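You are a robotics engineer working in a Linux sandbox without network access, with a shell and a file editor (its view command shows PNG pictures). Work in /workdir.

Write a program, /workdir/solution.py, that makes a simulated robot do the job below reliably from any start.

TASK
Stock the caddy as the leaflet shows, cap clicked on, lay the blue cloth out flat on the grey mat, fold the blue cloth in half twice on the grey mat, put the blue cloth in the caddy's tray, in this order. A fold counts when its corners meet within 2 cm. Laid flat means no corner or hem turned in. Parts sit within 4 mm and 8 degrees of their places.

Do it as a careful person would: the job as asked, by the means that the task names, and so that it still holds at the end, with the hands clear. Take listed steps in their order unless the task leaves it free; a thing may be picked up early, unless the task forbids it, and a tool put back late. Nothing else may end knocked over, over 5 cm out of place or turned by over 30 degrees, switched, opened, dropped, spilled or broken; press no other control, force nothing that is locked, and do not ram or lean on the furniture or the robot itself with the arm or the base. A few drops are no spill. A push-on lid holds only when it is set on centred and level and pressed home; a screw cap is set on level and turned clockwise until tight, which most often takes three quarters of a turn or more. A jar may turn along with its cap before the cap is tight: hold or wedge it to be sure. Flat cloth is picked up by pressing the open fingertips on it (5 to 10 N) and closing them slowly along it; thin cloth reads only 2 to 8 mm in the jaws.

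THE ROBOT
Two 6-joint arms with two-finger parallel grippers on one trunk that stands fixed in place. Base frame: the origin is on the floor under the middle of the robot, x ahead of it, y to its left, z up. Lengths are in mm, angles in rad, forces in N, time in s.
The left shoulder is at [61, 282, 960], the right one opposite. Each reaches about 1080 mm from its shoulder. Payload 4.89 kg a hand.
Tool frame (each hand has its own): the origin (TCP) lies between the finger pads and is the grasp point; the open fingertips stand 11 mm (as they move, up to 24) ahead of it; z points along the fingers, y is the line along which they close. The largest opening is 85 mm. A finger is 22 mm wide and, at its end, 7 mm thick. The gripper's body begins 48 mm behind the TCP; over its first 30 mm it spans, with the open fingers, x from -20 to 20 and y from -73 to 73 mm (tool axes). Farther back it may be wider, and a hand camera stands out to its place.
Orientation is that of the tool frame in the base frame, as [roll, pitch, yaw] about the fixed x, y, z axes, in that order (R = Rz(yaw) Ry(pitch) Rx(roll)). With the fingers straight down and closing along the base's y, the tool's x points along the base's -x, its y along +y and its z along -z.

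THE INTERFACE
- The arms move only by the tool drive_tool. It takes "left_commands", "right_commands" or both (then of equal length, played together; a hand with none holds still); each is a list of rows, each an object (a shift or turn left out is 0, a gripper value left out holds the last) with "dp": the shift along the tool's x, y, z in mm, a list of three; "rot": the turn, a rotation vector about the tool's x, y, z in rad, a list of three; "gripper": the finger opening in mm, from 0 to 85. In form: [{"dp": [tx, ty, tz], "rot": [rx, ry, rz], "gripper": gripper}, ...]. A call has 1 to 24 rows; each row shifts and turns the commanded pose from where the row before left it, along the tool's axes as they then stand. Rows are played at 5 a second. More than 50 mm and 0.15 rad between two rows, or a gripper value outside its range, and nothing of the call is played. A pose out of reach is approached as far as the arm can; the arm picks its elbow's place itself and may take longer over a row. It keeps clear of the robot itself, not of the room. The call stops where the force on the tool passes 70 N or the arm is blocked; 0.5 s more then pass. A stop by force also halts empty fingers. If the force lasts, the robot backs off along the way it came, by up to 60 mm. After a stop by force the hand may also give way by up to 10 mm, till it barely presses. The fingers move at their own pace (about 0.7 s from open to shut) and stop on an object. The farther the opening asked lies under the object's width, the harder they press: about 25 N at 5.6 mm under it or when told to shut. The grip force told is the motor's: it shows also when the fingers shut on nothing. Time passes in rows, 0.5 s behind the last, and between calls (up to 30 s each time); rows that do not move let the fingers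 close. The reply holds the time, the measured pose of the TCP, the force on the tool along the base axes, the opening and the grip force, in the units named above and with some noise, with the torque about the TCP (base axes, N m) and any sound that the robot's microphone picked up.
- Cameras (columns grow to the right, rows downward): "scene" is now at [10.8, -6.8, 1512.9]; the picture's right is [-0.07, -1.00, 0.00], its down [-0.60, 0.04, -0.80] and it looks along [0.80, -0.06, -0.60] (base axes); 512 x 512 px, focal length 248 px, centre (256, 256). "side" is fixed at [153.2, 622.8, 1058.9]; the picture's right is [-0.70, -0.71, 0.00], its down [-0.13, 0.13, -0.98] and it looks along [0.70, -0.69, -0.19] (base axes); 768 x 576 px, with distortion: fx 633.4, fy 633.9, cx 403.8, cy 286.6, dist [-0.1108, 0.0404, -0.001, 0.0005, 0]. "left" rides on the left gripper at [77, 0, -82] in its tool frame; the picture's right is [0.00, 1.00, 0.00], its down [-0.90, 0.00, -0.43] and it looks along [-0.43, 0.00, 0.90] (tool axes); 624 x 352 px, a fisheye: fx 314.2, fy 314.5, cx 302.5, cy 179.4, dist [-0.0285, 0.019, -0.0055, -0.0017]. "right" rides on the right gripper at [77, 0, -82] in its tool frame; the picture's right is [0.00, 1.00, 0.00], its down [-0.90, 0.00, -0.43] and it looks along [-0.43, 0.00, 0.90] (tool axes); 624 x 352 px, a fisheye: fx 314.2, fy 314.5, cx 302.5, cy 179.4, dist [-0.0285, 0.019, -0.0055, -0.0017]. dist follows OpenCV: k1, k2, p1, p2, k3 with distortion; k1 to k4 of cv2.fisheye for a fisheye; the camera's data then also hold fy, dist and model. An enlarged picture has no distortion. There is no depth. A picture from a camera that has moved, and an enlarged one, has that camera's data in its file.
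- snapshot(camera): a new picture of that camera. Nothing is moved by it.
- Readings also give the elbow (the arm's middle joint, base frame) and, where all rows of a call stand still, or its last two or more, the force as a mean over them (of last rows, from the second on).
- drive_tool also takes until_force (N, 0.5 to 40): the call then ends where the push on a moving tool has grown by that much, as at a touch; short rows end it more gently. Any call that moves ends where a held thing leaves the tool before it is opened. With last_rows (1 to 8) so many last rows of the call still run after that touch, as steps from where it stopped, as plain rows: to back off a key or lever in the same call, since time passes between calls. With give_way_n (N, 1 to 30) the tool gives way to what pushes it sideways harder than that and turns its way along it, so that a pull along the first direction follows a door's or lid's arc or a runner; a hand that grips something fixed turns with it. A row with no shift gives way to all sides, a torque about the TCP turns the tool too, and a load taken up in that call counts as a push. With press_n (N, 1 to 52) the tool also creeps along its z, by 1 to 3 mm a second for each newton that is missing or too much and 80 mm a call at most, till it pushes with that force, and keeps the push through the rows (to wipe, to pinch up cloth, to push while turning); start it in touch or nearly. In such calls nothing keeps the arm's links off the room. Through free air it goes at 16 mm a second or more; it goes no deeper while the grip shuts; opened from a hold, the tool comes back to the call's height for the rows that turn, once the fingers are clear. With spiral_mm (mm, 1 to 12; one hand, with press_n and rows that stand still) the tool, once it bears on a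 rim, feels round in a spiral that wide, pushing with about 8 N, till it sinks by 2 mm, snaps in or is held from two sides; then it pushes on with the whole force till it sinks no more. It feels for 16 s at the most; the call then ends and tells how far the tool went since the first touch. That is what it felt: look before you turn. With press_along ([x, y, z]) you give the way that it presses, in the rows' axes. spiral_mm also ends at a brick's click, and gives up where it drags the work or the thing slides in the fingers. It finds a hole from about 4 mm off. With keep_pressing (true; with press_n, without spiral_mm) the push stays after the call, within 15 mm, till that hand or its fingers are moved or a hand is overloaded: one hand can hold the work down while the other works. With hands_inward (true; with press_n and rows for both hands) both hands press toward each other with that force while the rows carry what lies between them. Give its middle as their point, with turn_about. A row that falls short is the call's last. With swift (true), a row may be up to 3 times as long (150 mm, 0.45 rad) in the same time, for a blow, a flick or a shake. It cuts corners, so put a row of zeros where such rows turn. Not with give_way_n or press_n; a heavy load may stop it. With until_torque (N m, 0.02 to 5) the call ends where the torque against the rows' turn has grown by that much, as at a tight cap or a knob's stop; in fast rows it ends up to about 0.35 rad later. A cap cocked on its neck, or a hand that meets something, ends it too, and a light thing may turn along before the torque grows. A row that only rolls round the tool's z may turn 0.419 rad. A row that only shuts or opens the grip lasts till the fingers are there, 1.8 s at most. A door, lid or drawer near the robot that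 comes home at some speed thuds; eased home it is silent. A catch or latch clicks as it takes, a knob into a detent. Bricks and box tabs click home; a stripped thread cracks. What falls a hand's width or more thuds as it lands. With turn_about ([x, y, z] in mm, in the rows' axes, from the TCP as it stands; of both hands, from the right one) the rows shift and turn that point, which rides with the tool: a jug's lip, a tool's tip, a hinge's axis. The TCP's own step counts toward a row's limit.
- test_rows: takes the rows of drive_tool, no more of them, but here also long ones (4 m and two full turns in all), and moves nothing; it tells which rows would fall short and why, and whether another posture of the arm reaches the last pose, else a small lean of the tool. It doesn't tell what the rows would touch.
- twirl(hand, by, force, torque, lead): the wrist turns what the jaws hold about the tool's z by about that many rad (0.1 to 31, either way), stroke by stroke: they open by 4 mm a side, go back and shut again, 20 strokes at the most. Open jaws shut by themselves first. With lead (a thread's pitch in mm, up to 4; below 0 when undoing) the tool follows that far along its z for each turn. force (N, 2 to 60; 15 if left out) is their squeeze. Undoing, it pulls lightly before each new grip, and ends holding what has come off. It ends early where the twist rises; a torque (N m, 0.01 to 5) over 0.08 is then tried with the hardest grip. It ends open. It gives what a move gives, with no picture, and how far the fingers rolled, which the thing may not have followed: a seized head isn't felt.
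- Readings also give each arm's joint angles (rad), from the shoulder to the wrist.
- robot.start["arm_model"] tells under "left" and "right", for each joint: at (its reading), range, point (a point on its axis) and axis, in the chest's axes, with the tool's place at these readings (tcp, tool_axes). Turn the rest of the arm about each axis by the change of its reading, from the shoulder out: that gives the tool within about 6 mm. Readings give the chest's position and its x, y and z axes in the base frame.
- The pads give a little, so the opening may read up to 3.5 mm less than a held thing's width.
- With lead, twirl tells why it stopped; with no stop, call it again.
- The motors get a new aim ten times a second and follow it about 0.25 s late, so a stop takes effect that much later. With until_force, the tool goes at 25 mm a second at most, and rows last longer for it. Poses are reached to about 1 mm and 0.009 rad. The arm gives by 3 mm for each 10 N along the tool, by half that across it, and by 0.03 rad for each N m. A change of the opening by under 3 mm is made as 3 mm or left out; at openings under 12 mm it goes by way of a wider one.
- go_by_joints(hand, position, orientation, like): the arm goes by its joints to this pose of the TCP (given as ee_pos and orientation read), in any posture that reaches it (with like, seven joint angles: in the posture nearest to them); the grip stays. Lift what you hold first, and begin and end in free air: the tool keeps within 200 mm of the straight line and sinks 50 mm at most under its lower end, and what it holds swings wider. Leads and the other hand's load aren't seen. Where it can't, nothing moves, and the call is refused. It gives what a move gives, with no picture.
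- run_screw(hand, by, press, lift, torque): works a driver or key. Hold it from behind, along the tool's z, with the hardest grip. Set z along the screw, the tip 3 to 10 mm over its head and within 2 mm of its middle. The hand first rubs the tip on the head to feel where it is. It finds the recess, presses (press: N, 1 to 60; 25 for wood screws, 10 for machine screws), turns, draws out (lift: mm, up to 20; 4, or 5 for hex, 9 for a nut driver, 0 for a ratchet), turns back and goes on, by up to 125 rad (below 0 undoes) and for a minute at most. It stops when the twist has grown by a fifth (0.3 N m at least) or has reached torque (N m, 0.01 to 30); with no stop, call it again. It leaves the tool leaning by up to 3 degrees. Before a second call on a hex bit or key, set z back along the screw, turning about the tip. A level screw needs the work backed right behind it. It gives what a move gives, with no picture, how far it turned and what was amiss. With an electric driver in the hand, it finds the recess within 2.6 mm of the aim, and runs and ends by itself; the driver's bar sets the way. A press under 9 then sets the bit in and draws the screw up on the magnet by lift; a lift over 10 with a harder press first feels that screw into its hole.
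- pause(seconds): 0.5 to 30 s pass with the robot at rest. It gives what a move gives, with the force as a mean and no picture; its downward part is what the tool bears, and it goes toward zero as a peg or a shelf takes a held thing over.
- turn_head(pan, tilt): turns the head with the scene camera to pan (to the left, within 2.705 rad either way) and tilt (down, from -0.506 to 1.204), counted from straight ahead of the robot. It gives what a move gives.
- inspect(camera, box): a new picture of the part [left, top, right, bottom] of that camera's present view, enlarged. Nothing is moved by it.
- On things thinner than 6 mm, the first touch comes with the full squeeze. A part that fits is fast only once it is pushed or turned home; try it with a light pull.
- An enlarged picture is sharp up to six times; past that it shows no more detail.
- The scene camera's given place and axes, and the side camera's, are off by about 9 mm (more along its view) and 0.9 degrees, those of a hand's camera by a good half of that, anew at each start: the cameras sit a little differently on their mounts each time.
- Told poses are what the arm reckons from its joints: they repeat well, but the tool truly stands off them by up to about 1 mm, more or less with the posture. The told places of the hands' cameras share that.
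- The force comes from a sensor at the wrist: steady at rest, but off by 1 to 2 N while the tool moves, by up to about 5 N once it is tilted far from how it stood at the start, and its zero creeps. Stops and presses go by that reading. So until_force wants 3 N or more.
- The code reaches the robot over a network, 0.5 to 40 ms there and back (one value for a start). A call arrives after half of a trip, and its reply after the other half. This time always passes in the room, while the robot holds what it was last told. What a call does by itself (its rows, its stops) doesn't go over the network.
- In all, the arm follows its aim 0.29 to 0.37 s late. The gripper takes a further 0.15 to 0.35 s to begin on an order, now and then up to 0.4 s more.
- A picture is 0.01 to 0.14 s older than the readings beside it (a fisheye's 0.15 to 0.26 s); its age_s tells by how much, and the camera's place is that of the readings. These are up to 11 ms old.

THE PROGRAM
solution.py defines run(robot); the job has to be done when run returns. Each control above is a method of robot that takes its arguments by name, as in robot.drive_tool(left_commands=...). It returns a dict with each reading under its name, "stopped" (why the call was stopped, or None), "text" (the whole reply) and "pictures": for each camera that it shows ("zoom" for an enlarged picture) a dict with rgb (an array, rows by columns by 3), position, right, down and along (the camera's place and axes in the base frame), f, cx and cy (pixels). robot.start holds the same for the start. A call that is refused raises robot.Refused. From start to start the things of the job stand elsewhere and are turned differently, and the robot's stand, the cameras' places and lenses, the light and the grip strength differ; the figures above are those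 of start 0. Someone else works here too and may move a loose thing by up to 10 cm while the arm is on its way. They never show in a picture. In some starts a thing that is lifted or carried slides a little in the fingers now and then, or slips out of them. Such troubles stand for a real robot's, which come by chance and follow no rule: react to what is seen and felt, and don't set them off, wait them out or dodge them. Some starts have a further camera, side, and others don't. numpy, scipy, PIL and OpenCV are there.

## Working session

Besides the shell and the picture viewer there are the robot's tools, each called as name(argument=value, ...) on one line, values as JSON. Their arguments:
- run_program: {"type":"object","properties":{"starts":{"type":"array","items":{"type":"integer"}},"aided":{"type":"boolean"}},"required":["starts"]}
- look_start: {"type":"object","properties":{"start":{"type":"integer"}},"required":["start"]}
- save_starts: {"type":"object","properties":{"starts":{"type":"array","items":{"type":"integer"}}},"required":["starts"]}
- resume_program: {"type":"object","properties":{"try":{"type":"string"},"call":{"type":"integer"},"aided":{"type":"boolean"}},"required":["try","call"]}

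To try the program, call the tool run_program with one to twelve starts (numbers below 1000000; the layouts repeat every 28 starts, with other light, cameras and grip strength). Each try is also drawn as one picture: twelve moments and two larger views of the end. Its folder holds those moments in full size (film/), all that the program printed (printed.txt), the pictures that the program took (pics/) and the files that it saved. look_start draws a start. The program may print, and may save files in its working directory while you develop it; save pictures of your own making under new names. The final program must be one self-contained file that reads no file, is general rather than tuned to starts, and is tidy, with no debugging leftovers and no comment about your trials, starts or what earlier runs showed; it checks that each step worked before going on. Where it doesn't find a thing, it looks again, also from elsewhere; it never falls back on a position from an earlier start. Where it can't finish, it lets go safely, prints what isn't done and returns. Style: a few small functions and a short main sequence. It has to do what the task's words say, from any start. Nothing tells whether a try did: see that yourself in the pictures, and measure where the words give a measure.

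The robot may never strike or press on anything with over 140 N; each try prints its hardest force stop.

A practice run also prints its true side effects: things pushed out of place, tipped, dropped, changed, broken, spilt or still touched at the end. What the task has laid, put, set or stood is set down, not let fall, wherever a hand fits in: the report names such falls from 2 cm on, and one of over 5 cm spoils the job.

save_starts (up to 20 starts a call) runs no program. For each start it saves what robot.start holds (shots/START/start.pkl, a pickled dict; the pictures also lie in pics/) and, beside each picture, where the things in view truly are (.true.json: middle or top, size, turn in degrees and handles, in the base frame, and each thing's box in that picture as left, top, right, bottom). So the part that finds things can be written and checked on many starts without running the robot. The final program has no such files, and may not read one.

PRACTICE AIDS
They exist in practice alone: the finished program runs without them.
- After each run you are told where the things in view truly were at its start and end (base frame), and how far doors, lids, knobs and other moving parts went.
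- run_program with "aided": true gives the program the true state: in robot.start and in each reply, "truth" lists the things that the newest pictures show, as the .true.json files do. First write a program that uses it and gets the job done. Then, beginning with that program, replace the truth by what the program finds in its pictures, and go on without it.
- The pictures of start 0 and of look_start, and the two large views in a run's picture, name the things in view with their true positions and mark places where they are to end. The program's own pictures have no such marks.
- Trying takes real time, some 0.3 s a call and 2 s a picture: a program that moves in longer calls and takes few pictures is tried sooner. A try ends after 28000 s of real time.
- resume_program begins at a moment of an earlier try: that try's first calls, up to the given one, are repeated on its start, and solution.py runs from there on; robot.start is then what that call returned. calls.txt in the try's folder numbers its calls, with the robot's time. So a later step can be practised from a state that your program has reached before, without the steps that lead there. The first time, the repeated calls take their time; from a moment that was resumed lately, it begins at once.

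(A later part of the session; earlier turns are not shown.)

```bash
cd /workdir; cat src/00_head.py src/10_geometry.py src/20_rig.py src/30_calib.py
```

```text
import copy
from collections import namedtuple

import cv2
import numpy as np
from scipy import ndimage
from scipy.optimize import least_squares
from scipy.spatial.transform import Rotation

MAT_SIDE = 400.0
# ---------------------------------------------------------------- geometry

UP = np.array([0.0, 0.0, 1.0])
Pose = namedtuple("Pose", "p R")
Place = namedtuple("Place", "centre angle")     # a point on the table and a heading


def unit(v):
    v = np.asarray(v, float)
    return v / np.linalg.norm(v, axis=-1, keepdims=True)


def heading(angle):
    return np.array([np.cos(angle), np.sin(angle), 0.0])


RING = np.array([heading(angle) for angle in np.linspace(0, 2 * np.pi, 20, endpoint=False)])


def angle_of(v):
    return float(np.arctan2(v[1], v[0]))


def wrap(angle, period=2 * np.pi):
    return (angle + period / 2) % period - period / 2


def turn(vector):
    return Rotation.from_rotvec(vector).as_matrix()


def at_height(p, z):
    return np.array([p[0], p[1], z], float)


def placed(place, local):
    """Points given in a place's own frame, in the base frame."""
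    return place.centre + np.asarray(local, float) @ turn(UP * place.angle).T


def facing_down(yaw, lean=0.0):
    """Tool axes with the fingers down. At yaw 0 they close along y and the camera looks ahead;
    lean swings the fingers about their closing line, away from the camera."""
    return turn(UP * yaw) @ turn([0, np.pi - lean, 0])


def tipped(R, angle, toward):
    """Tool axes R with the fingers swung toward a level direction."""
    return turn(angle * np.cross(toward, UP)) @ R


def grid(centre, half, step):
    """Level points round a centre; rows run along x, columns along y."""
    dx, dy = np.meshgrid(*(np.arange(-h, h + step / 2, step) for h in np.broadcast_to(half, 2)), indexing="ij")
    return centre + np.stack([dx, dy, 0 * dx], -1)


# ---------------------------------------------------------------- pictures

class View:
    """A picture and its camera, corrected by `mount` (shift and turn in the camera's own axes) and colour gains."""

    def __init__(self, data, mount, gains=1.0):
        self.data = data
        self.rgb = (np.asarray(data["rgb"]) * gains).astype(np.float32)
        self.told = Rotation.from_matrix(np.column_stack([data[k] for k in ("right", "down", "along")])).as_matrix()
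        self.seat(mount)

    def seat(self, mount):
        self.position = np.asarray(self.data["position"], float) + self.told @ mount[:3]
        self.axes = self.told @ turn(mount[3:])

    def project(self, points):
        d = self.data
        x, y, z = np.moveaxis((np.asarray(points) - self.position) @ self.axes, -1, 0)
        if d.get("model") == "fisheye":
            r = np.hypot(x, y) + 1e-9
            a = np.minimum(np.arctan2(r, z), 1.6)
            scale = a * np.polyval([*d["dist"][::-1], 1.0], a * a) / r
        else:
            scale = 1 / np.maximum(z, 1e-3)
        return np.stack([d["cx"] + d["f"] * scale * x, d["cy"] + d.get("fy", d["f"]) * scale * y], -1) - 0.5

    def sample(self, points, image=None):
        """The picture's values at points in space; NaN outside it."""
        image = self.rgb if image is None else image
        uv = np.clip(self.project(points), -9, 9999).astype(np.float32)
        count = uv.size // 2
        flat = np.resize(uv.reshape(-1, 2), (-(-count // 1024), 1024, 2))
        values = cv2.remap(image, flat, None, cv2.INTER_LINEAR, borderValue=(np.nan,) * 4)
        return values.reshape(-1, *image.shape[2:])[:count].reshape(uv.shape[:-1] + image.shape[2:])

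    def onto(self, points, z):
        """Where the sight lines through points meet the level z."""
        rays = np.asarray(points) - self.position
        return self.position + rays * ((z - self.position[2]) / rays[..., 2])[..., None]

    def pixel_size(self, points):
        return np.linalg.norm(np.asarray(points) - self.position, axis=-1) / self.data["f"]


def largest(mask):
    count, labels, stats, _ = cv2.connectedComponentsWithStats(mask.astype(np.uint8), connectivity=4)
    return labels == 1 + np.argmax(stats[1:, cv2.CC_STAT_AREA]) if count > 1 else np.zeros_like(mask, bool)


def opened(mask, size):
    disc = cv2.getStructuringElement(cv2.MORPH_ELLIPSE, (size, size))
    return cv2.morphologyEx(mask.astype(np.uint8), cv2.MORPH_OPEN, disc) > 0
# ---------------------------------------------------------------- the robot

HANDS = ("left", "right")
SIDE = {"left": 1.0, "right": -1.0}


class Trouble(Exception):
    """A step has failed for good."""


def tip_ahead(opening):
    """How far the fingertips stand ahead of the TCP."""
    return 11 + 13 * (1 - (opening / 85.0) ** 2.6)


def yaw_of(R):
    return wrap(angle_of(R[:, 1]) - np.pi / 2)


def raised(pose, dz):
    return Pose(pose.p + UP * dz, pose.R)


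def between(a, b, t):
    """A pose on the way from a to b; the wrist never turns through its half-turn stop."""
    yaw_a, yaw_b = yaw_of(a.R), yaw_of(b.R)
    A, B = turn(-UP * yaw_a) @ a.R, turn(-UP * yaw_b) @ b.R
    swing = Rotation.from_matrix(A.T @ B).as_rotvec()
    return Pose(a.p + t * (b.p - a.p), turn(UP * (yaw_a + t * (yaw_b - yaw_a))) @ A @ turn(t * swing))


def row_between(a, b):
    return {"dp": (a.R.T @ (b.p - a.p)).tolist(), "rot": Rotation.from_matrix(a.R.T @ b.R).as_rotvec().tolist()}


def slack(hand, pose):
    """How much reach the arm has to spare at a pose, in mm."""
    fingers = pose.R[:, 2]
    wrist = pose.p - 242 * fingers - [60, 420 * SIDE[hand], 960]
    swing = angle_of(wrist) + SIDE[hand] * np.arcsin(min(1, 127 / np.hypot(*wrist[:2])))
    normal = heading(swing + np.pi / 2)
    joint = wrist - 100 * unit(np.cross(fingers, normal))
    return 803 - np.linalg.norm(joint - normal * (joint @ normal))


def rest_pose(hand):
    return Pose(np.array([600.0, 480 * SIDE[hand], 1100]), facing_down(0))


class Rig:
    """The robot, its latest readings and the seats of its cameras."""

    def __init__(self, robot):
        self.robot = robot
        self.reading = robot.start
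        self.sounds = ""
        self.lenses = dict(robot.start["pictures"])
        self.seen_from = {hand: self.pose(hand) for hand in HANDS}
        self.mounts = {camera: np.zeros(6) for camera in ("scene", *HANDS)}
        self.gains = dict.fromkeys(self.mounts, 1.0)

    def pose(self, hand):
        return Pose(np.array(self.reading[hand + "_ee_pos"], float),
                    Rotation.from_euler("xyz", self.reading[hand + "_orientation"]).as_matrix())

    def width(self, hand):
        return self.reading[hand + "_gripper_width"]

    def squeeze(self, hand):
        return self.reading[hand + "_grasp_force"]

    def heard_click(self):
        return any(word in self.sounds for word in ("snap", "click"))

    def drive(self, rows, **options):
        """Plays rows, given for each hand; tells whether they ran to their end."""
        count = len(next(iter(rows.values())))
        for k in range(0, count, 24):
            commands = {hand + "_commands": rows[hand][k:k + 24] for hand in rows}
            self.reading = self.robot.drive_tool(**commands, **options)
            self.sounds += str(self.reading.get("heard", ""))
            if self.reading["stopped"] or k + 24 < count and any("out of reach" in key for key in self.reading):
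                return False
        return True

    def follow(self, *goals, step=40.0, grip=None, exact=False, **options):
        """Moves through goals, each a pose for one or both hands; tells whether the last was reached."""
        now = {hand: self.pose(hand) for hand in goals[0]}
        rows = {hand: [] for hand in now}
        for goal in goals:
            count = 1
            for hand, pose in goal.items():
                angle = 20 * np.linalg.norm(row_between(now[hand], between(now[hand], pose, 0.05))["rot"])
                count = max(count, np.linalg.norm(pose.p - now[hand].p) / step, angle / 0.13)
            for hand, pose in goal.items():
                way = [between(now[hand], pose, t) for t in np.linspace(0, 1, int(np.ceil(count)) + 1)]
                rows[hand] += [row_between(a, b) for a, b in zip(way, way[1:])]
            now = goal
        for hand in rows:
            rows[hand] += [{}] * (3 if exact else 0)
            if grip is not None:
                rows[hand][0]["gripper"] = float(grip)
        if not self.drive(rows, **options):
            return False
        left = {hand: [row_between(self.pose(hand), pose), {}, {}] for hand, pose in now.items()}
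        error = max(max(np.linalg.norm(row["dp"]), 100 * np.linalg.norm(row["rot"])) for row, _, _ in left.values())
        return error < 8 and (not exact or error < 0.5 or self.drive(left))

    def move(self, hand, *poses, **options):
        return self.follow(*({hand: pose} for pose in poses), **options)

    def grip(self, hands, opening):
        return self.drive({hand: [{"gripper": float(opening)}, {}] for hand in hands})

    def over(self, hand, pose, level):
        """The way to a pose: up to a level, across, and down."""
        now = self.pose(hand)
        return [Pose(at_height(now.p, max(level, now.p[2])), now.R)][:int(now.p[2] < level - 5)] + \
               [Pose(at_height(pose.p, max(level, pose.p[2])), pose.R), pose][:1 + int(pose.p[2] < level - 5)]

    def turn_head(self, pan, tilt):
        self.reading = self.robot.turn_head(pan=float(pan), tilt=float(tilt))
        self.look("scene")

    def lens(self, camera):
        """The camera as it stands now, with its last picture."""
        data = dict(self.lenses[camera])
        if camera in HANDS:
            then, now = self.seen_from[camera], self.pose(camera)
            R = now.R @ then.R.T
            data.update({key: R @ data[key] for key in ("right", "down", "along")})
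            data["position"] = now.p + R @ (np.asarray(data["position"]) - then.p)
        return View(data, self.mounts[camera], self.gains[camera])

    def look(self, camera, at=None):
        """A new picture; enlarged on the points `at`, if they are given."""
        if at is None:
            data = self.lenses[camera] = self.robot.snapshot(camera=camera)["pictures"][camera]
            if camera in HANDS:
                self.seen_from[camera] = self.pose(camera)
        else:
            lens = self.lens(camera)
            uv = lens.project(np.reshape(at, (-1, 3)))
            size = np.array(lens.rgb.shape[1::-1])
            low = np.clip(uv.min(0), 0, size - 60)
            box = np.r_[low, np.clip(uv.max(0), low + 60, size)]
            data = self.robot.inspect(camera=camera, box=[int(v) for v in box])["pictures"]["zoom"]
        return View(data, self.mounts[camera], self.gains[camera])
# ---------------------------------------------------------------- the mat, and the cameras' true seats

def warmth(rgb):
    """Above 0.2 on the wooden table, near or under 0 on grey, white and blue things."""
    return (rgb[..., 0] - rgb[..., 2]) / (rgb.sum(-1) + 12)


def find_table(view, level):
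    """The outline of the wooden top in the head's picture."""
    points = grid(np.array([900.0, 0.0, level]), (600, 900), 4)
    wood = largest(ndimage.binary_closing(opened(warmth(view.sample(points)) > 0.17, 3), iterations=6))
    return cv2.convexHull(points[wood][:, :2].astype(np.float32)) if wood.sum() > 1000 else None


def within(outline, p):
    """How far a point lies inside an outline."""
    return cv2.pointPolygonTest(outline, (float(p[0]), float(p[1])), True)


def guess_mat(view):
    """The mat in the head's picture: the big dark grey square within the wooden top."""
    level = 750.0
    table = find_table(view, level)
    if table is None:
        return None
    points = grid(np.array([900.0, 0.0, level]), (600, 900), 4)
    rgb = np.nan_to_num(view.sample(points))
    corners = ((table - points[0, 0, :2]) / 4)[..., ::-1].astype(np.int32)
    on_table = cv2.fillConvexPoly(np.zeros(points.shape[:2], np.uint8), corners, 1) > 0
    dark = rgb[..., 0] < np.median(rgb[on_table & (warmth(rgb) > 0.17), 0])
    grey = largest(opened(on_table & dark & (abs(warmth(rgb)) < 0.14), 11))
    if grey.sum() < 2000:
        return None
    corners = cv2.boxPoints(cv2.minAreaRect(points[grey][:, :2].astype(np.float32)))
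    scale = MAT_SIDE / (np.sqrt(grey.sum()) * 4)
    if not 0.75 < scale < 1.35:
        return None
    centre = view.position + (at_height(corners.mean(0), level) - view.position) * scale
    return Place(centre, wrap(angle_of(corners[1] - corners[0]), np.pi / 2))


def white_balance(view, mat):
    """Colour gains that give the mat its true, slightly cool grey."""
    grey = np.nanmedian(view.sample(grid(mat.centre, 130, 10)), (0, 1))
    return grey[1] * np.array([0.97, 1.0, 1.08]) / grey


def mat_edges(view, mat, reach):
    """Points of the mat's edges in one view, as sight lines in the camera's axes, with their sides."""
    sides = np.repeat(np.arange(4), 38)
    out = np.array([heading(mat.angle + k * np.pi / 2) for k in sides])
    along = np.tile(np.linspace(-0.46, 0.46, 38) * MAT_SIDE, 4)
    points = mat.centre + out * MAT_SIDE / 2 + np.cross(UP, out) * along[:, None]
    steps = np.arange(-reach - 6, reach + 6.1, 0.5)
    rgb = view.sample(points[:, None] + out[:, None] * steps[:, None])
    rays, found = [], []
    for k in np.flatnonzero(np.isfinite(rgb).all((1, 2))):
        red = rgb[k, :, 0] - rgb[k, :, 2]
        i = 12 + np.argmax(ndimage.gaussian_filter1d(red, 3, order=1)[12:-12])
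        inner, outer = rgb[k, i - 12:i - 7].mean(0), rgb[k, i + 8:i + 13].mean(0)
        if abs(warmth(inner)) < 0.14 and warmth(outer) - warmth(inner) > 0.15 and inner.sum() > 0.3 * outer.sum():
            low, high = inner[0] - inner[2], outer[0] - outer[2]
            edge = steps[i] - 0.5 * np.sum((red[i - 8:i + 9] - low) / (high - low) - 0.5)
            rays.append(unit(points[k] + out[k] * edge - view.position) @ view.axes)
            found.append(sides[k])
    return np.reshape(rays, (-1, 3)), np.array(found, int)


def calibrate(views, mat, mat_doubt, mount_doubt):
    """Fits one camera's seat and the mat's place to its edges in several views.
    Returns the mount, the mat and the number of edge points that fit."""
    prior = np.r_[np.zeros(6), mat.centre, mat.angle, 0.0]
    doubt = np.r_[np.repeat(mount_doubt, 3), mat_doubt, 0.3]

    def misfit(x, edges):
        errors = [3 * (x - prior) / doubt]
        for view, (rays, sides) in zip(views, edges):
            view.seat(x[:6])
            points = view.onto(view.position + rays @ view.axes.T, x[8])
            out = np.array([heading(x[9] + k * np.pi / 2) for k in range(4)])[sides]
            gap = np.sum((points - x[6:9]) * out, -1) - MAT_SIDE / 2
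            errors.append((gap / view.pixel_size(points) - x[10]) / 0.5)
        return errors

    def robust(x, edges):
        first, *rest = misfit(x, edges)
        rest = np.concatenate(rest)
        return np.r_[first, np.sign(rest) * np.sqrt(softness ** 2 * np.log1p((rest / softness) ** 2))]

    x = prior.copy()
    for reach, softness in ((40, 12.0), (12, 4.0), (4, 1.5)):
        for view in views:
            view.seat(x[:6])
        edges = [mat_edges(view, Place(x[6:9], x[9]), reach) for view in views]
        x = least_squares(robust, x, x_scale=doubt, args=(edges,)).x
    return x[:6], Place(x[6:9], x[9]), int(np.sum(abs(np.concatenate(misfit(x, edges)[1:])) < 3))


def find_edge(views, mat):
    """The table's edge before the mat, from views that look down past it; its heading points into the table."""
    along, back = np.arange(-180, 181, 10.0), MAT_SIDE / 2 + np.arange(4, 80, 0.5)
    points = placed(mat, np.stack(np.broadcast_arrays(-back, along[:, None], 0.0), -1))
    found = []
    for view in views:
        for line, rgb in zip(points, view.sample(points)):
            warm = ndimage.gaussian_filter1d(warmth(rgb), 2)
            beyond = warm < 0.6 * warm[:8].mean()
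            if beyond.any() and warm[:8].min() > 0.17 and view.position[0] > line[np.argmax(beyond), 0]:
                found.append(line[np.argmax(beyond), :2])
    if len(found) < 20:
        return None
    line = cv2.fitLine(np.float32(found), cv2.DIST_L1, 0, 0.01, 0.01)[:, 0]
    return Place(at_height(line[2:], mat.centre[2]), wrap(angle_of(line) + np.pi / 2, np.pi))
```

```bash
cd /workdir; cat src/70_seecloth.py src/75_cloth.py src/77_edge.py src/80_fold.py
```

```text
# ---------------------------------------------------------------- seeing the cloth

CLOTH_SIDE = 295.0
Corner = namedtuple("Corner", "p inward angle index")


def cloth_outline(view, centre, reach):
    """The cloth's outline on the table, counterclockwise, as points 2 mm apart; None if it doesn't show."""
    points = grid(centre + UP * 2, reach, 1.0)
    mask = ~opened(~largest(opened(painted("blue", view.sample(points)) > 0.5, 3)), 7)
    if mask.sum() < 400:
        return None
    ring = max(cv2.findContours(mask.astype(np.uint8), cv2.RETR_EXTERNAL, cv2.CHAIN_APPROX_NONE)[0], key=len)[:, 0]
    ring = ndimage.gaussian_filter1d(points[ring[:, 1], ring[:, 0]], 1.5, axis=0, mode="wrap") - UP * 2
    ring = ring[::1 if area_of(ring) > 0 else -1]
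    run = np.r_[0, np.cumsum(np.linalg.norm(np.diff(ring, axis=0), axis=1))]
    return np.column_stack([np.interp(np.arange(0, run[-1], 2.0), run, values) for values in ring.T])


def cloth_along(view, centre, direction, half):
    """How much of a strip through a point is cloth, for each mm along a direction."""
    points = centre + UP * 2 + grid(0 * UP, half, 1.0) @ turn(UP * angle_of(direction)).T
    return np.mean(painted("blue", view.sample(points)) > 0.5, 1)


def area_of(outline):
    return np.cross(outline, np.roll(outline, -1, 0))[:, 2].sum() / 2


def corners_of(outline, widest=2.2, arm=14):
    """The places where an outline turns sharply outward."""
    before, after = (unit(np.roll(outline, k, 0) - outline + 1e-9) for k in (arm, -arm))
    angles = np.arctan2(np.cross(after, before)[:, 2], np.sum(after * before, 1)) % (2 * np.pi)
    sharp = (angles == ndimage.minimum_filter1d(angles, 2 * arm + 1, mode="wrap")) & (angles < widest)
    return [Corner(outline[i], unit(before[i] + after[i]), angles[i], i) for i in np.flatnonzero(sharp)]


def see_cloth(rig, room, hands=HANDS):
    """The cloth's whole outline, seen from the head with the free hands out of the way."""
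    def look_at(centre):
        rest(rig, *hands)
        outline = cloth_outline(rig.look("scene", at=grid(centre, 270, 270)), centre, 270)
        if outline is not None:
            room.cloth = at_height((outline.min(0) + outline.max(0)) / 2, room.level)
        return outline if outline is not None and abs(outline - centre).max() < 262 else None

    for _ in range(2):
        outline = look_at(room.cloth)
        if outline is not None:
            return outline
    for view, patch, reach in sightings(rig, room, room.cloth):
        outline = cloth_outline(view, patch, reach)
        if outline is not None:
            look_at(outline.mean(0))
            outline = look_at(room.cloth)
        if outline is not None:
            return outline
    raise Trouble("the cloth is not found")


def free_hems(outline, corner):
    """The whole hems that an outline shows next to a point, the likeliest first; each is a corner for either hand."""
    hems = []
    corners = corners_of(outline, 2.45) if corner is not None else []
    for a in corners:
        for b in corners:
            length, off = np.linalg.norm(b.p - a.p), min(np.linalg.norm(c.p - corner) for c in (a, b))
            if 0.75 < length / CLOTH_SIDE < 1.08 and off < 45:
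                between_them = np.roll(outline, -a.index, 0)[:(b.index - a.index) % len(outline)]
                bulge = np.cross(between_them - a.p, unit(b.p - a.p))[:, 2]
                fault = max(bulge.max(), -0.5 * bulge.min()) + 0.3 * abs(length - CLOTH_SIDE) + \
                    25 * (abs(a.angle - np.pi / 2) + abs(b.angle - np.pi / 2))
                trace("hem", a.p[:2], b.p[:2], length, a.angle, b.angle, bulge.min(), bulge.max(), fault)
                hems.append((fault, {"right": a, "left": b}))
    return [hem for fault, hem in sorted(hems, key=lambda hem: hem[0]) if fault < 75]


def quad_of(outline, direction):
    """The four-sided figure that fits an outline: its corners, and for each how far the outline strays from it there.
    They come as far left, near left, near right and far right, looking in a direction, or to the right of it along a strip."""
    box = cv2.boxPoints(cv2.minAreaRect(outline[:, :2].astype(np.float32)))
    quad = np.array([at_height(p, outline[0, 2]) for p in box])
    quad = quad[::1 if area_of(quad) > 0 else -1]
    quad = np.roll(quad, -np.argmax(unit(quad - np.roll(quad, -1, 0)) @ heading(direction)), 0)
    quad = np.roll(quad, int(sides_of(quad)[0] < 0.65 * sides_of(quad)[1]), 0)
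    for _ in range(2):
        hems = unit(np.roll(quad, -1, 0) - quad)
        depth = np.cross(hems[:, None], outline - quad[:, None])[..., 2]
        nearest = np.argmin(depth, 0)
        lines = [cv2.fitLine(outline[nearest == k, :2].astype(np.float32), cv2.DIST_L1, 0, 0.01, 0.01)[:, 0]
                 if np.sum(nearest == k) > 9 else np.r_[hems[k, :2], quad[k, :2]] for k in range(4)]
        for k, (a, b) in enumerate(zip(np.roll(lines, 1, 0), lines)):
            quad[k, :2] = a[2:] + a[:2] * np.linalg.lstsq(np.c_[a[:2], -b[:2]], b[2:] - a[2:], rcond=None)[0][0]
    distances = np.linalg.norm(outline - quad[:, None], axis=-1)
    strays = [max(distances[k].min(), abs(depth.min(0))[np.argmin(distances, 0) == k].max(initial=0)) for k in range(4)]
    return quad, np.array(strays)


def sides_of(quad):
    return np.linalg.norm(np.roll(quad, -1, 0) - quad, axis=1)


def axes_of(quad):
    """The directions ahead and to the left in a four-sided figure."""
    ahead = unit(quad[0] - quad[1] + quad[3] - quad[2])
    return ahead, np.cross(UP, ahead)


def past_edge(room, p):
    """How far a point lies in from the table's edge."""
    return (p - room.edge.centre) @ heading(room.edge.angle)


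def deviation(rig, room, layers):
    """How far, seen from above, the cloth is from the rectangle that so many layers make; and its corners."""
    rest(rig, "left")
    rig.move("right", *rig.over("right", camera_over("right", room.cloth, 530 - 35 * layers, [0.0]), room.level + 250), grip=85)
    rig.drive({"right": [{}]})
    outline = cloth_outline(rig.look("right", at=grid(room.cloth, 200, 200)), room.cloth, 200)
    if outline is None:
        return np.inf, None
    quad, strays = quad_of(outline, room.edge.angle)
    trace("gaps", layers, area_of(outline) * layers / CLOTH_SIDE ** 2, sides_of(quad), strays)
    sides = [CLOTH_SIDE / (2 if layers == 4 else 1), CLOTH_SIDE / min(layers, 2)] * 2
    return max(0.7 * abs(sides_of(quad) - sides).max(), strays.max()), quad


def on_mat(room, points):
    return abs((points - room.mat.centre) @ turn(UP * room.mat.angle))[:, :2].max() < MAT_SIDE / 2 - 3
# ---------------------------------------------------------------- handling the cloth

# A pinch is a point for the fingertips, a yaw and a sway (the level direction and angle by which the fingers
# are swung). The cloth's ridge between the jaws runs along heading(yaw).
Pinch = namedtuple("Pinch", "p yaw sway", defaults=[0 * UP])
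OUTWARD = {hand: -SIDE[hand] * np.pi / 2 for hand in HANDS}     # yaws of hands side by side, with their cameras apart


def tips_at(pinch, opening=0, lean=0.0, sway=0 * UP):
    R = turn(np.cross(pinch.sway + sway, UP)) @ facing_down(pinch.yaw, lean)
    return Pose(pinch.p + UP * (abs(R[2, :2]) @ [11, opening / 2 + 7]) - tip_ahead(opening) * R[:, 2], R)


def pinch_pose(room, hand, pinch, opening=30):
    """The hand's pose with its fingertips on the table at a pinch; None if that is out of reach or hemmed in."""
    for lean in sorted(np.linspace(-0.4, 0.4, 9), key=abs):
        pose = tips_at(pinch._replace(p=at_height(pinch.p, room.level_at(pinch.p))), opening, lean)
        if slack(hand, raised(pose, 70)) > 3:
            free = past_edge(room, pinch.p) > 16 and clearance(pose, opening, room.balls() + room.walls) > 3
            return pose if free and abs(pinch.yaw) < 2.65 else None
    return None


def carrying_pose(hand, pinch):
    """The hand's pose with its fingertips at a pinch in the air, leaning outward as far as the reach needs."""
    outward = unit(at_height(pinch.p - [60, 420 * SIDE[hand], 0], 0))
    poses = [tips_at(pinch, sway=lean * outward) for lean in np.arange(0, 1.0, 0.05)]
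    return next((pose for pose in poses if slack(hand, pose) > 8), poses[-1])


def tip_of(rig, hand):
    pose = rig.pose(hand)
    return pose.p + tip_ahead(0) * pose.R[:, 2]


def span_of(rig):
    return np.linalg.norm((tip_of(rig, "left") - tip_of(rig, "right"))[:2])


def turned(rig, pinches, middle, swing=0.0, sway=1.0):
    """Pinches as far apart as the hands now are, round a new middle, turned by an angle and with part of their sway."""
    R, half = turn(UP * swing), at_height(tip_of(rig, "left") - tip_of(rig, "right"), 0) / 2
    return {hand: Pinch(middle + SIDE[hand] * R @ half, pinch.yaw + swing, sway * R @ pinch.sway) for hand, pinch in pinches.items()}


def shift_row(rig, hand, shift, **more):
    return {"dp": (rig.pose(hand).R.T @ shift).tolist(), **more}


def lift(rig, hands, height, step=20):
    """Takes hands straight up, as far as they reach."""
    poses = {hand: raised(rig.pose(hand), height) for hand in hands}
    for hand, pose in poses.items():
        if slack(hand, pose) < 8:
            poses[hand] = carrying_pose(hand, Pinch(tip_of(rig, hand) + UP * height, yaw_of(pose.R)))
    return rig.follow(poses, step=step)


def hover(rig, room, pinches):
    """Brings the hands over their pinches; returns what each hand's camera sees round its pinch, or None."""
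    poses = {hand: pinch_pose(room, hand, pinch) for hand, pinch in pinches.items()}
    if None in poses.values():
        return None
    ways = {hand: rig.over(hand, raised(pose, 70), room.level + HOVER) for hand, pose in poses.items()}
    if not rig.follow(*({hand: way[min(k, len(way) - 1)] for hand, way in ways.items()} for k in range(3)), grip=70, step=48):
        return None
    rig.drive({hand: [{}] for hand in pinches})
    return {hand: rig.look(hand, at=grid(pinch.p, 55, 55)) for hand, pinch in pinches.items()}


def touch_down(rig, room, pinches, opening, force, **options):
    """Sets the fingertips on the cloth at pinches; tells whether they got there."""
    poses = {hand: pinch_pose(room, hand, pinch, opening) for hand, pinch in pinches.items()}
    return (None not in poses.values()
            and rig.follow({hand: raised(pose, 45) for hand, pose in poses.items()}, grip=opening, exact=True)
            and rig.follow({hand: raised(pose, 6) for hand, pose in poses.items()}, step=12)
            and rig.drive({hand: [{}] * 9 for hand in poses}, press_n=force, **options))


def holds_cloth(rig, *hands):
    return all(1.0 < rig.width(hand) < 16 for hand in hands) and "left the tool" not in str(rig.reading["stopped"])


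def pinch_up(rig, room, pinches):
    """Presses the open fingertips on the cloth and closes them slowly, a second time where a hand has missed;
    tells whether both hands hold it."""
    hands = list(pinches)
    for opening in (30, 36):
        if not touch_down(rig, room, {hand: pinches[hand] for hand in hands}, opening, 7):
            return False
        rig.drive({hand: [{"gripper": float(g)} for g in (*range(opening - 6, 4, -6), 0, 0)] for hand in hands}, press_n=7)
        rig.drive({hand: [{}] * 6 for hand in hands}, press_n=2)
        trace("pinch", {hand: (rig.width(hand), rig.squeeze(hand)) for hand in hands})
        firm = 0.93 * max(map(rig.squeeze, HANDS))
        hands = [hand for hand in hands if not holds_cloth(rig, hand) or rig.width(hand) < 1.8 and rig.squeeze(hand) < firm]
        if not hands:
            return True
    return holds_cloth(rig, *pinches)


def sweep(rig, *stops, step=20, **options):
    """Moves the pinching hands through stops, each a pinch for each hand; tells whether they still hold the cloth."""
    there = rig.follow(*({hand: carrying_pose(hand, pinch) for hand, pinch in stop.items()} for stop in stops),
                       step=step, **options)
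    return there and holds_cloth(rig, *stops[0])


def laying_way(room, end, travel, length, brush=None, landing=((1, 18), (14, 4))):
    """The way of a held edge that wipes the hanging hem back, lays the cloth down and drags it on till over an end.
    The hem is wiped over the table's edge, or else brushed along the top for a given way. The edge comes down
    backward, so that the flap outside the jaws is brushed outward."""
    if brush is None:
        back = next(back for back in range(0, 900, 4) if within(room.table, end - travel * back) < -40)
        wipe = (back, length + 15), (back, length - 35)
    else:
        wipe = (length + brush, length + 10), (length, length - 16)
    return [at_height(end - travel * back, room.level + height) for back, height in (*wipe, (30, 36), (0, 26), *landing)]


def lift_off(rig, room, hands):
    lift(rig, hands, 45, step=15)
    lift(rig, hands, max(5, room.level + HOVER - min(rig.pose(hand).p[2] for hand in hands)), step=30)


def release(rig, room, hands, drag=0 * UP):
    """Opens the hands pressed on the cloth, which smooths out their pinches, drags it taut and takes them up."""
    rig.drive({hand: [{}] * 7 for hand in hands}, press_n=5)
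    rig.drive({hand: [shift_row(rig, hand, drag / 9, gripper=opening) for opening in (10, 14, 18, 22, 26, 30, 34, 34, 34)] + [{}] * 2
               for hand in hands}, press_n=5)
    lift_off(rig, room, hands)


def give_up(rig, room, hands):
    """Lets down on the mat whatever of the cloth the hands still hold."""
    holders = [hand for hand in hands if 1.0 < rig.width(hand) < 16]
    trace("pinch", "give up", holders)
    if holders and max(tip_of(rig, hand)[2] for hand in holders) > room.level + 60:
        rest(rig, *(hand for hand in hands if hand not in holders))
        room.cloth = placed(room.mat, (-30, 30, 0))
        way = laying_way(room, room.cloth - [0, 110, 0], -heading(np.pi / 2), 300, 0)
        offsets = {hand: at_height(tip_of(rig, hand) - np.mean([tip_of(rig, h) for h in holders], 0), 0) for hand in holders}
        sweep(rig, *({hand: Pinch(p + offsets[hand], yaw_of(rig.pose(hand).R), 0.4 * heading(OUTWARD[hand])) for hand in holders}
                     for p in way))
    if holders:
        release(rig, room, holders)
    lift_off(rig, room, [hand for hand in hands if rig.pose(hand).p[2] < room.level + HOVER - 10] or hands)
# ---------------------------------------------------------------- gripping the cloth at the table's edge

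OVERHANG = 21.0                                 # of a side that is to be gripped, past the table's edge
INSET = 18.0                                    # of the fingers from a hem's ends
TILT = 1.25                                     # of the fingers from the vertical


def slide(rig, room, pinches, opening, start, end, swing):
    """Presses the fingertips on the cloth and slides it, so that a point goes from a start to an end, turning it."""
    views = hover(rig, room, pinches)
    there = views and all(cloth_along(views[hand], pinch.p, heading(pinch.yaw), 12).min() > 0.9 for hand, pinch in pinches.items())
    if there and touch_down(rig, room, pinches, opening, 4):
        poses = {hand: rig.pose(hand) for hand in pinches}
        turns = [(t, turn(UP * swing * t)) for t in np.linspace(0, 1, 4 + int(6 * abs(swing)))[1:]]
        rig.follow(*({hand: Pose(start + t * (end - start) + R @ (pose.p - start), R @ pose.R) for hand, pose in poses.items()}
                     for t, R in turns), step=16, press_n=4)
        room.cloth = end + turn(UP * swing) @ (room.cloth - start)
    lift_off(rig, room, list(pinches))


def slide_to_edge(rig, room, quad, layers):
    """Slides the cloth till its near side hangs a little over the table's edge. A single layer can only be pulled."""
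    ahead, left = axes_of(quad)
    near, far, angle = quad[1:3].mean(0), quad[::3].mean(0), angle_of(ahead)
    if layers == 1:
        angle = angle_of(quad[1] - quad[2]) - np.pi / 2
        depths = np.where(past_edge(room, quad[1:3]) < -OVERHANG - 6, 200, 46)
        pinches = {hand: Pinch(corner + depth * ahead - 35 * SIDE[hand] * left, OUTWARD[hand] + angle)
                   for hand, corner, depth in zip(HANDS, quad[1:3], depths)}
    elif layers == 2:
        depth = max(46, 20 - past_edge(room, near))
        pinches = {"left": Pinch(near + depth * ahead, angle, 0.25 * ahead), "right": Pinch(far - 40 * ahead, angle + 2.37)}
    else:
        near, pinches = near - 4 * ahead, {"right": Pinch(near + 70 * ahead, angle)}
    end = placed(room.mat, (0, 15 if layers < 4 else -50, 0))
    end = end - heading(room.edge.angle) * (past_edge(room, end) + OVERHANG)
    slide(rig, room, pinches, 85 * (layers == 4), near, end, wrap(room.edge.angle - angle))


def hem_poses(tips, ahead, tilt, lean, opening=0):
    """The hands' poses with their jaws across the cloth's edge, the fingers swung ahead by a tilt and inward by a lean.
    The rear fingertips stand as far ahead with any opening."""
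    axes = {hand: tipped(facing_down(OUTWARD[hand] + angle_of(ahead), lean), tilt, ahead) for hand in tips}
    return {hand: Pose(tips[hand] + opening / 2 * np.cos(tilt) * ahead - tip_ahead(opening) * R[:, 2], R) for hand, R in axes.items()}


def work_jaws(rig, tips, ahead, tilt, lean, openings):
    """Takes the jaws through openings while the rear fingertips keep their places."""
    poses = [hem_poses(tips, ahead, tilt, lean, opening) for opening in openings]
    rig.drive({hand: [{**row_between(a[hand], b[hand]), "gripper": float(opening)}
                      for a, b, opening in zip(poses, poses[1:], openings[1:])] + [{}] * 4 for hand in tips})


def grip_hem(rig, tips, ahead, lean, layers):
    """Takes the overhanging layers by their faces, with one finger of each hand under them; tells whether all hold."""
    at = hem_poses(tips, ahead, TILT, lean, 68)
    before = {hand: Pose(pose.p - 28 * ahead, pose.R) for hand, pose in at.items()}
    above = {hand: raised(pose, 140) for hand, pose in before.items()}
    if rig.follow(above, before, grip=68, exact=True) and rig.follow(at, step=12, exact=True):
        work_jaws(rig, tips, ahead, TILT, lean, (68, 56, 44, 32, 20, 8, 0))
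        trace("pinch", {hand: (rig.width(hand), rig.squeeze(hand)) for hand in tips})
        if all(0.5 + 0.55 * layers < rig.width(hand) < 2.4 + layers for hand in tips):
            return True
        work_jaws(rig, tips, ahead, TILT, lean, (0, 20, 44, 68))
    rig.follow(before, above)
    return False


def take_at_edge(rig, room, layers, lean=0.0):
    """Slides the cloth over the table's edge and grips it there: next to its corners, or a packet in the middle.
    Returns the cloth's corners and the fingertips' places, or None."""
    for least, most in ((12, 30), (12, 33), (10, 42), (10, 42), (10, 42)):
        outline = see_cloth(rig, room)
        quad, _ = quad_of(outline, room.edge.angle)
        overhang = -past_edge(room, quad[1:3])
        trace("pinch overhang", past_edge(room, quad), sides_of(quad))
        if not 0.76 < layers * area_of(outline) / CLOTH_SIDE ** 2 < 1.3:
            break
        if overhang.min() < least or overhang.max() > most or not on_mat(room, quad[::3]):
            slide_to_edge(rig, room, quad, layers)
            continue
        ahead, left = axes_of(quad)
        points = {"left": quad[1] - INSET * left, "right": quad[2] + INSET * left} if layers < 4 else {"right": quad[1:3].mean(0)}
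        tips = {hand: p - (past_edge(room, p) + 4.5) * ahead + 3 * UP for hand, p in points.items()}
        if grip_hem(rig, tips, ahead, lean, layers):
            return quad, tips
    return None


def peeled(tips, ahead, height):
    """The way on which a gripped side is lifted till the cloth hangs from it."""
    return [({hand: tip + height * (0.5 * (1 - np.cos(t * np.pi / 2)) * ahead + t * UP) for hand, tip in tips.items()}, ahead, TILT * (1 - t))
            for t in np.linspace(0, 1, 7)[1:]]


def lay_hem(rig, room, way, lean=0.0):
    """Carries a gripped side along a way (of fingertips' places, headings and tilts) and lets it fall flat at its end;
    tells whether it was held that far."""
    hands = list(way[0][0])
    if not (rig.follow(*(hem_poses(*stop, lean) for stop in way), step=14) and holds_cloth(rig, *hands)):
        give_up(rig, room, hands)
        return False
    work_jaws(rig, *way[-1], lean, (0, 12, 24, 36, 48)[:3 + len(hands)])
    lift_off(rig, room, hands)
    return True
# ---------------------------------------------------------------- folding the cloth

def fold(rig, room, layers):
    """Turns the cloth's near half over like a page; tells whether it has come out neatly on the mat.
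    On a strip the right hand goes as the left, which has the loose corners."""
    lean = 0.25 * (layers - 1)
    taken = take_at_edge(rig, room, layers, lean)
    if taken is None:
        return False
    (quad, tips), ways = taken, {}
    ahead, left = axes_of(quad)
    for hand, far in zip(HANDS, quad[::3]):
        way = far - INSET * SIDE[hand] * left + 5 * layers * UP - tips[hand]
        length = past_edge(room, far) + past_edge(room, quad[1:3]).mean() + (5 if layers == 1 else 2)
        ways[hand] = ways["left"] if ways and layers > 1 else way + (length - way @ ahead) * ahead
    arc = [({hand: tips[hand] + (1 - np.cos(t)) / 2 * way + 0.36 * np.sin(t) * (way @ ahead) * UP for hand, way in ways.items()},
            ahead, TILT * max(0, 1 - t / 2)) for t in np.linspace(0, np.pi, 13)[1:]]
    room.cloth = quad[::3].mean(0) - CLOTH_SIDE / 4 * ahead
    if not lay_hem(rig, room, arc, lean):
        return False
    error, quad = deviation(rig, room, 2 * layers)
    return error < 14 and on_mat(room, quad)


def tray_way(room):
    """The way of the packet's crease in over the tray's left wall."""
    return [({"right": placed(room.caddy, (-5, y, z))}, heading(room.caddy.angle - np.pi / 2), 0)
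            for y, z in ((190, 160), (135, 143), (90, 132), (45, 98), (-15, 45), (-48, FLOOR + 7))]


def put_in_tray(rig, room):
    """Lifts the packet by its crease and lays it in the tray; tells whether it lies there neatly."""
    survey_caddy(rig, room)
    taken = take_at_edge(rig, room, 4)
    if taken is None:
        return False
    quad, tips = taken
    rig.follow(*(hem_poses(*stop, 0) for stop in peeled(tips, axes_of(quad)[0], 165) + tray_way(room)[:1]), step=14)
    follow_caddy(rig, room)
    room.cloth = room.caddy.centre
    if not lay_hem(rig, room, tray_way(room)):
        return False
    error, quad = deviation(rig, room, 4)
    return error < 16 and abs((quad - room.caddy.centre) @ turn(UP * room.caddy.angle)).max() < TRAY_SIDE / 2
```

```bash
cd /workdir; cat runs/076_start104/log.txt | tail -50; cat /tmp/c1.py; cat dev/spy.py; cat dev/pics.py
```

```text
## table [3.97914, -0.84782, -7.84983, -0.00974, 0.0042, 0.00251] [0.8968, -2.41842, -8.39146, -0.00513, -0.00409, -0.00101] [3.44627, -6.03071, 8.48602, 0.00584, 0.00101, -0.00528]
## gains {'scene': [0.953, 1.0, 1.042], 'left': [0.93, 1.0, 1.065], 'right': [0.985, 1.0, 1.033]}
## calib ([825.97 -51.16 739.92], -0.003)
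## caddy ([ 776.98 -373.16  739.91], 0.004) 1.000
1 760.8 drive right=1 r[718.4, -25.0, 1153.1] F[-0.4, 0.1, 1.0] w85.2 g0.1
2 761.6 drive right=1 r[718.4, -25.0, 1153.1] F[-0.5, 0.1, 1.2] w85.2 g0.0
3 None inspe camera=right box=[174, 9, 428, 237]
## gaps 1 1.006 [296.63 296.85 295.65 294.87] [8.75 3.69 3.92 3.3 ]
4 766.5 drive left=16 right=16 l[932.6, 96.8, 835.2] F[0.3, 0.0, -0.7] w70.9 g0.0 r[918.5, -106.2, 835.2] F[-1.0, 0.4, 1.0] w70.5 g0.0
      T leaflet [[1148.0, -165.0, 873.0], 0]
      T screen care caddy [[800.0, -372.0, 753.0], 0]
5 767.3 drive left=1 right=1 l[932.7, 96.7, 835.1] F[0.5, 0.0, -0.5] w70.9 g0.1 r[918.5, -106.2, 835.2] F[-1.0, 0.4, 1.2] w70.5 g0.0
6 None inspe camera=left box=[196, 44, 411, 188]
7 None inspe camera=right box=[191, 61, 407, 225]
8 769.5 drive right=4 r[916.8, -105.0, 810.9] F[-0.5, 0.0, 1.4] w0.0 g30.9
9 770.8 drive right=3 r[918.0, -104.9, 809.9] F[-0.6, 0.1, 1.1] w0.0 g30.7
10 772.2 drive right=4 r[916.6, -106.1, 771.7] F[-1.0, 0.7, 1.2] w0.0 g30.8
11 774.7 drive right=9 press_n=12 keep_pressing=True r[917.2, -103.4, 766.3] F[-1.7, -1.1, 12.0] w0.0 g30.5 !!  |  {'right_still pressing with': 12}
      T blue cloth [[793.0, -23.0, 741.0], [[648.0, 127.0, 748.0], [645.0, -166.0, 743.0], [941.0, -173.0, 741.0], [932.0, 110.0, 747.0]], 1.0, 748.0]
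12 776.1 drive left=4 l[933.1, 96.3, 810.9] F[0.5, -0.3, -1.1] w0.0 g28.5 !!  |  {'right_still pressing with': 12}
13 777.3 drive left=3 l[934.0, 96.4, 811.5] F[0.3, -0.4, -1.1] w0.0 g28.7 !!  |  {'right_still pressing with': 12}
14 778.8 drive left=4 l[933.2, 96.5, 772.9] F[0.0, -0.3, -0.8] w0.0 g28.9 !!  |  {'right_still pressing with': 12}
15 781.2 drive left=9 press_n=3 l[933.9, 93.8, 767.4] F[0.2, 0.3, 2.6] w0.0 g28.7 !!  |  {'right_still pressing with': 12}
      T blue cloth [[793.0, -23.0, 741.0], [[648.0, 127.0, 748.0], [645.0, -166.0, 743.0], [941.0, -173.0, 741.0], [932.0, 109.0, 747.0]], 1.0, 748.0]
16 None inspe camera=left box=[173, 115, 431, 249]
17 784.5 drive left=12 press_n=3 l[940.5, 122.1, 767.2] F[-0.4, -9.4, 8.2] w0.0 g29.1 !!  |  {'right_still pressing with': 12}
      T blue cloth [[801.0, -15.0, 741.0], [[658.0, 134.0, 748.0], [653.0, -157.0, 743.0], [950.0, -161.0, 741.0], [938.0, 127.0, 748.0]], 0.98, 750.0]
18 786.1 drive left=5 press_n=8 l[940.6, 121.9, 767.1] F[-2.5, -8.1, 13.3] w0.0 g28.4 !!  |  {'right_still pressing with': 12}
19 None inspe camera=left box=[172, 116, 431, 248]
20 787.6 drive left=4 right=4 l[937.5, 116.5, 806.0] F[-0.9, -1.6, -1.2] w0.0 g28.6 r[916.5, -102.2, 803.2] F[-0.5, 0.5, 0.4] w0.0 g30.5
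      T blue cloth [[802.0, -11.0, 741.0], [[655.0, 134.0, 749.0], [657.0, -156.0, 743.0], [954.0, -154.0, 741.0], [939.0, 129.0, 748.0]], 0.99, 749.0]
21 789.0 drive left=3 right=3 l[936.4, 117.7, 895.4] F[-1.1, -1.0, -1.0] w0.0 g28.8 r[913.8, -99.3, 891.8] F[0.2, 0.3, 1.1] w0.0 g30.4
22 792.5 drive left=14 l[600.2, 479.6, 1101.2] F[-0.7, -1.3, -0.7] w0.0 g28.5
23 796.3 drive right=16 r[719.5, -25.7, 1153.0] F[0.1, -0.5, 0.3] w85.2 g0.1
24 797.2 drive right=1 r[719.4, -26.0, 1153.2] F[0.1, -0.2, 0.3] w85.2 g0.1
25 None inspe camera=right box=[174, 8, 428, 236]
## gaps 1 0.996 [294.28 295.87 289.98 297.47] [6.9  3.09 5.48 8.58]
V = {"press": 3, "peek": 1}
def run(robot):
    rig, room = restore(robot)
    room.seated = list(LEAFLET_ORDER); room.cloth = placed(room.mat, (-36, 26, 0))
    error, quad = deviation(rig, room, 1)
    wipe_corner(rig, room, quad, 0)
    deviation(rig, room, 1)

# ---------------------------------------------------------------- dev only
import time as _time, pickle as _pickle, traceback as _tb, sys as _sys
np.set_printoptions(precision=2, suppress=True, linewidth=200)
_LOG = []
def _fmt(a):
    if isinstance(a, (float, np.floating)): return f"{a:.3f}"
    if isinstance(a, tuple): return "(" + ", ".join(_fmt(x) for x in a) + ")"
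    return str(a)
def trace(*a):
    with open("log.txt", "a") as f: f.write("## " + " ".join(_fmt(x) for x in a) + "\n")
class Spy:
    def __init__(s, robot):
        s.r = robot; s.start = robot.start; s.Refused = robot.Refused; s.n = 0; s.truth = {}
        open("log.txt", "w").close(); s.note(robot.start)
    def note(s, r):
        out = ""
        for t in r.get("truth", []) or []:
            key = [t.get(k) for k in ("centre", "tilt", "own_corners", "lies_open", "top_z") if k in t]
            if s.truth.get(t["name"], [None])[0] != key and key: out += f"      T {t['name']} {key}\n"
            s.truth[t["name"]] = (key, t)
        return out
    def __getattr__(s, name):
        def call(**kw):
            s.n += 1
            r = getattr(s.r, name)(**kw)
            line = f"{s.n} {r.get('time_s')} {name[:5]} " + " ".join(f"{k.replace('_commands', '')}={len(v) if 'commands' in k else v}" for k, v in kw.items())
            for h in ("left", "right"):
                if h + "_commands" in kw or kw.get("hand") == h:
                    line += f" {h[0]}{r[h+'_ee_pos']} F{r[h+'_wrist_force']} w{r[h+'_gripper_width']} g{r[h+'_grasp_force']}"
            if name not in ("snapshot", "inspect"):
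                note = r["text"].split("time_s")[0].strip()
                extra = {k: v for k, v in r.items() if k not in s.start and k != "truth" and "joints allow" not in k and "mean force" not in k}
                if note or r["stopped"] or extra: line += f" !! {(r['stopped'] or '')[:110]} | {note.replace(r['stopped'] or '@', '')} {extra or ''}"
            with open("log.txt", "a") as f: f.write(line + "\n" + s.note(r))
            return r
        return call
def peek(rig, *hands):
    if V.get("peek"):
        c = (tip_of(rig, "left") + tip_of(rig, "right")) / 2 if span_of(rig) < 330 else tip_of(rig, "right")
        if not hands: rig.look("scene", at=grid(c - UP * 40, 150, 150))
        for h in hands: rig.look(h, at=grid(tip_of(rig, h) - UP * 20, 50, 50))
    return True
"""python3 dev/pics.py RUN [first] [last] -> sheet of a run's pictures"""
import glob,cv2,sys,numpy as np
fs=sorted(glob.glob(f'/workdir/runs/{sys.argv[1]}/pics/*.png'))
a=int(sys.argv[2]) if len(sys.argv)>2 else 0; b=int(sys.argv[3]) if len(sys.argv)>3 else None
fs=fs[a:b]; ims=[]; W,H=400,300
for f in fs:
    im=cv2.imread(f); s=min(W/im.shape[1],H/im.shape[0]); im=cv2.resize(im,None,fx=s,fy=s,interpolation=cv2.INTER_AREA)
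    c=np.zeros((H,W,3),np.uint8); c[:im.shape[0],:im.shape[1]]=im; cv2.putText(c,f.split('/')[-1][:-4],(5,15),0,0.5,(0,255,255),1); ims.append(c)
while len(ims)%4: ims.append(ims[0]*0)
cv2.imwrite('/tmp/a.png',np.vstack([np.hstack(ims[i:i+4]) for i in range(0,len(ims),4)]))
```

```bash
cd /workdir; python3 dev/pics.py 076_start104 4
```

```text
(no output)
```

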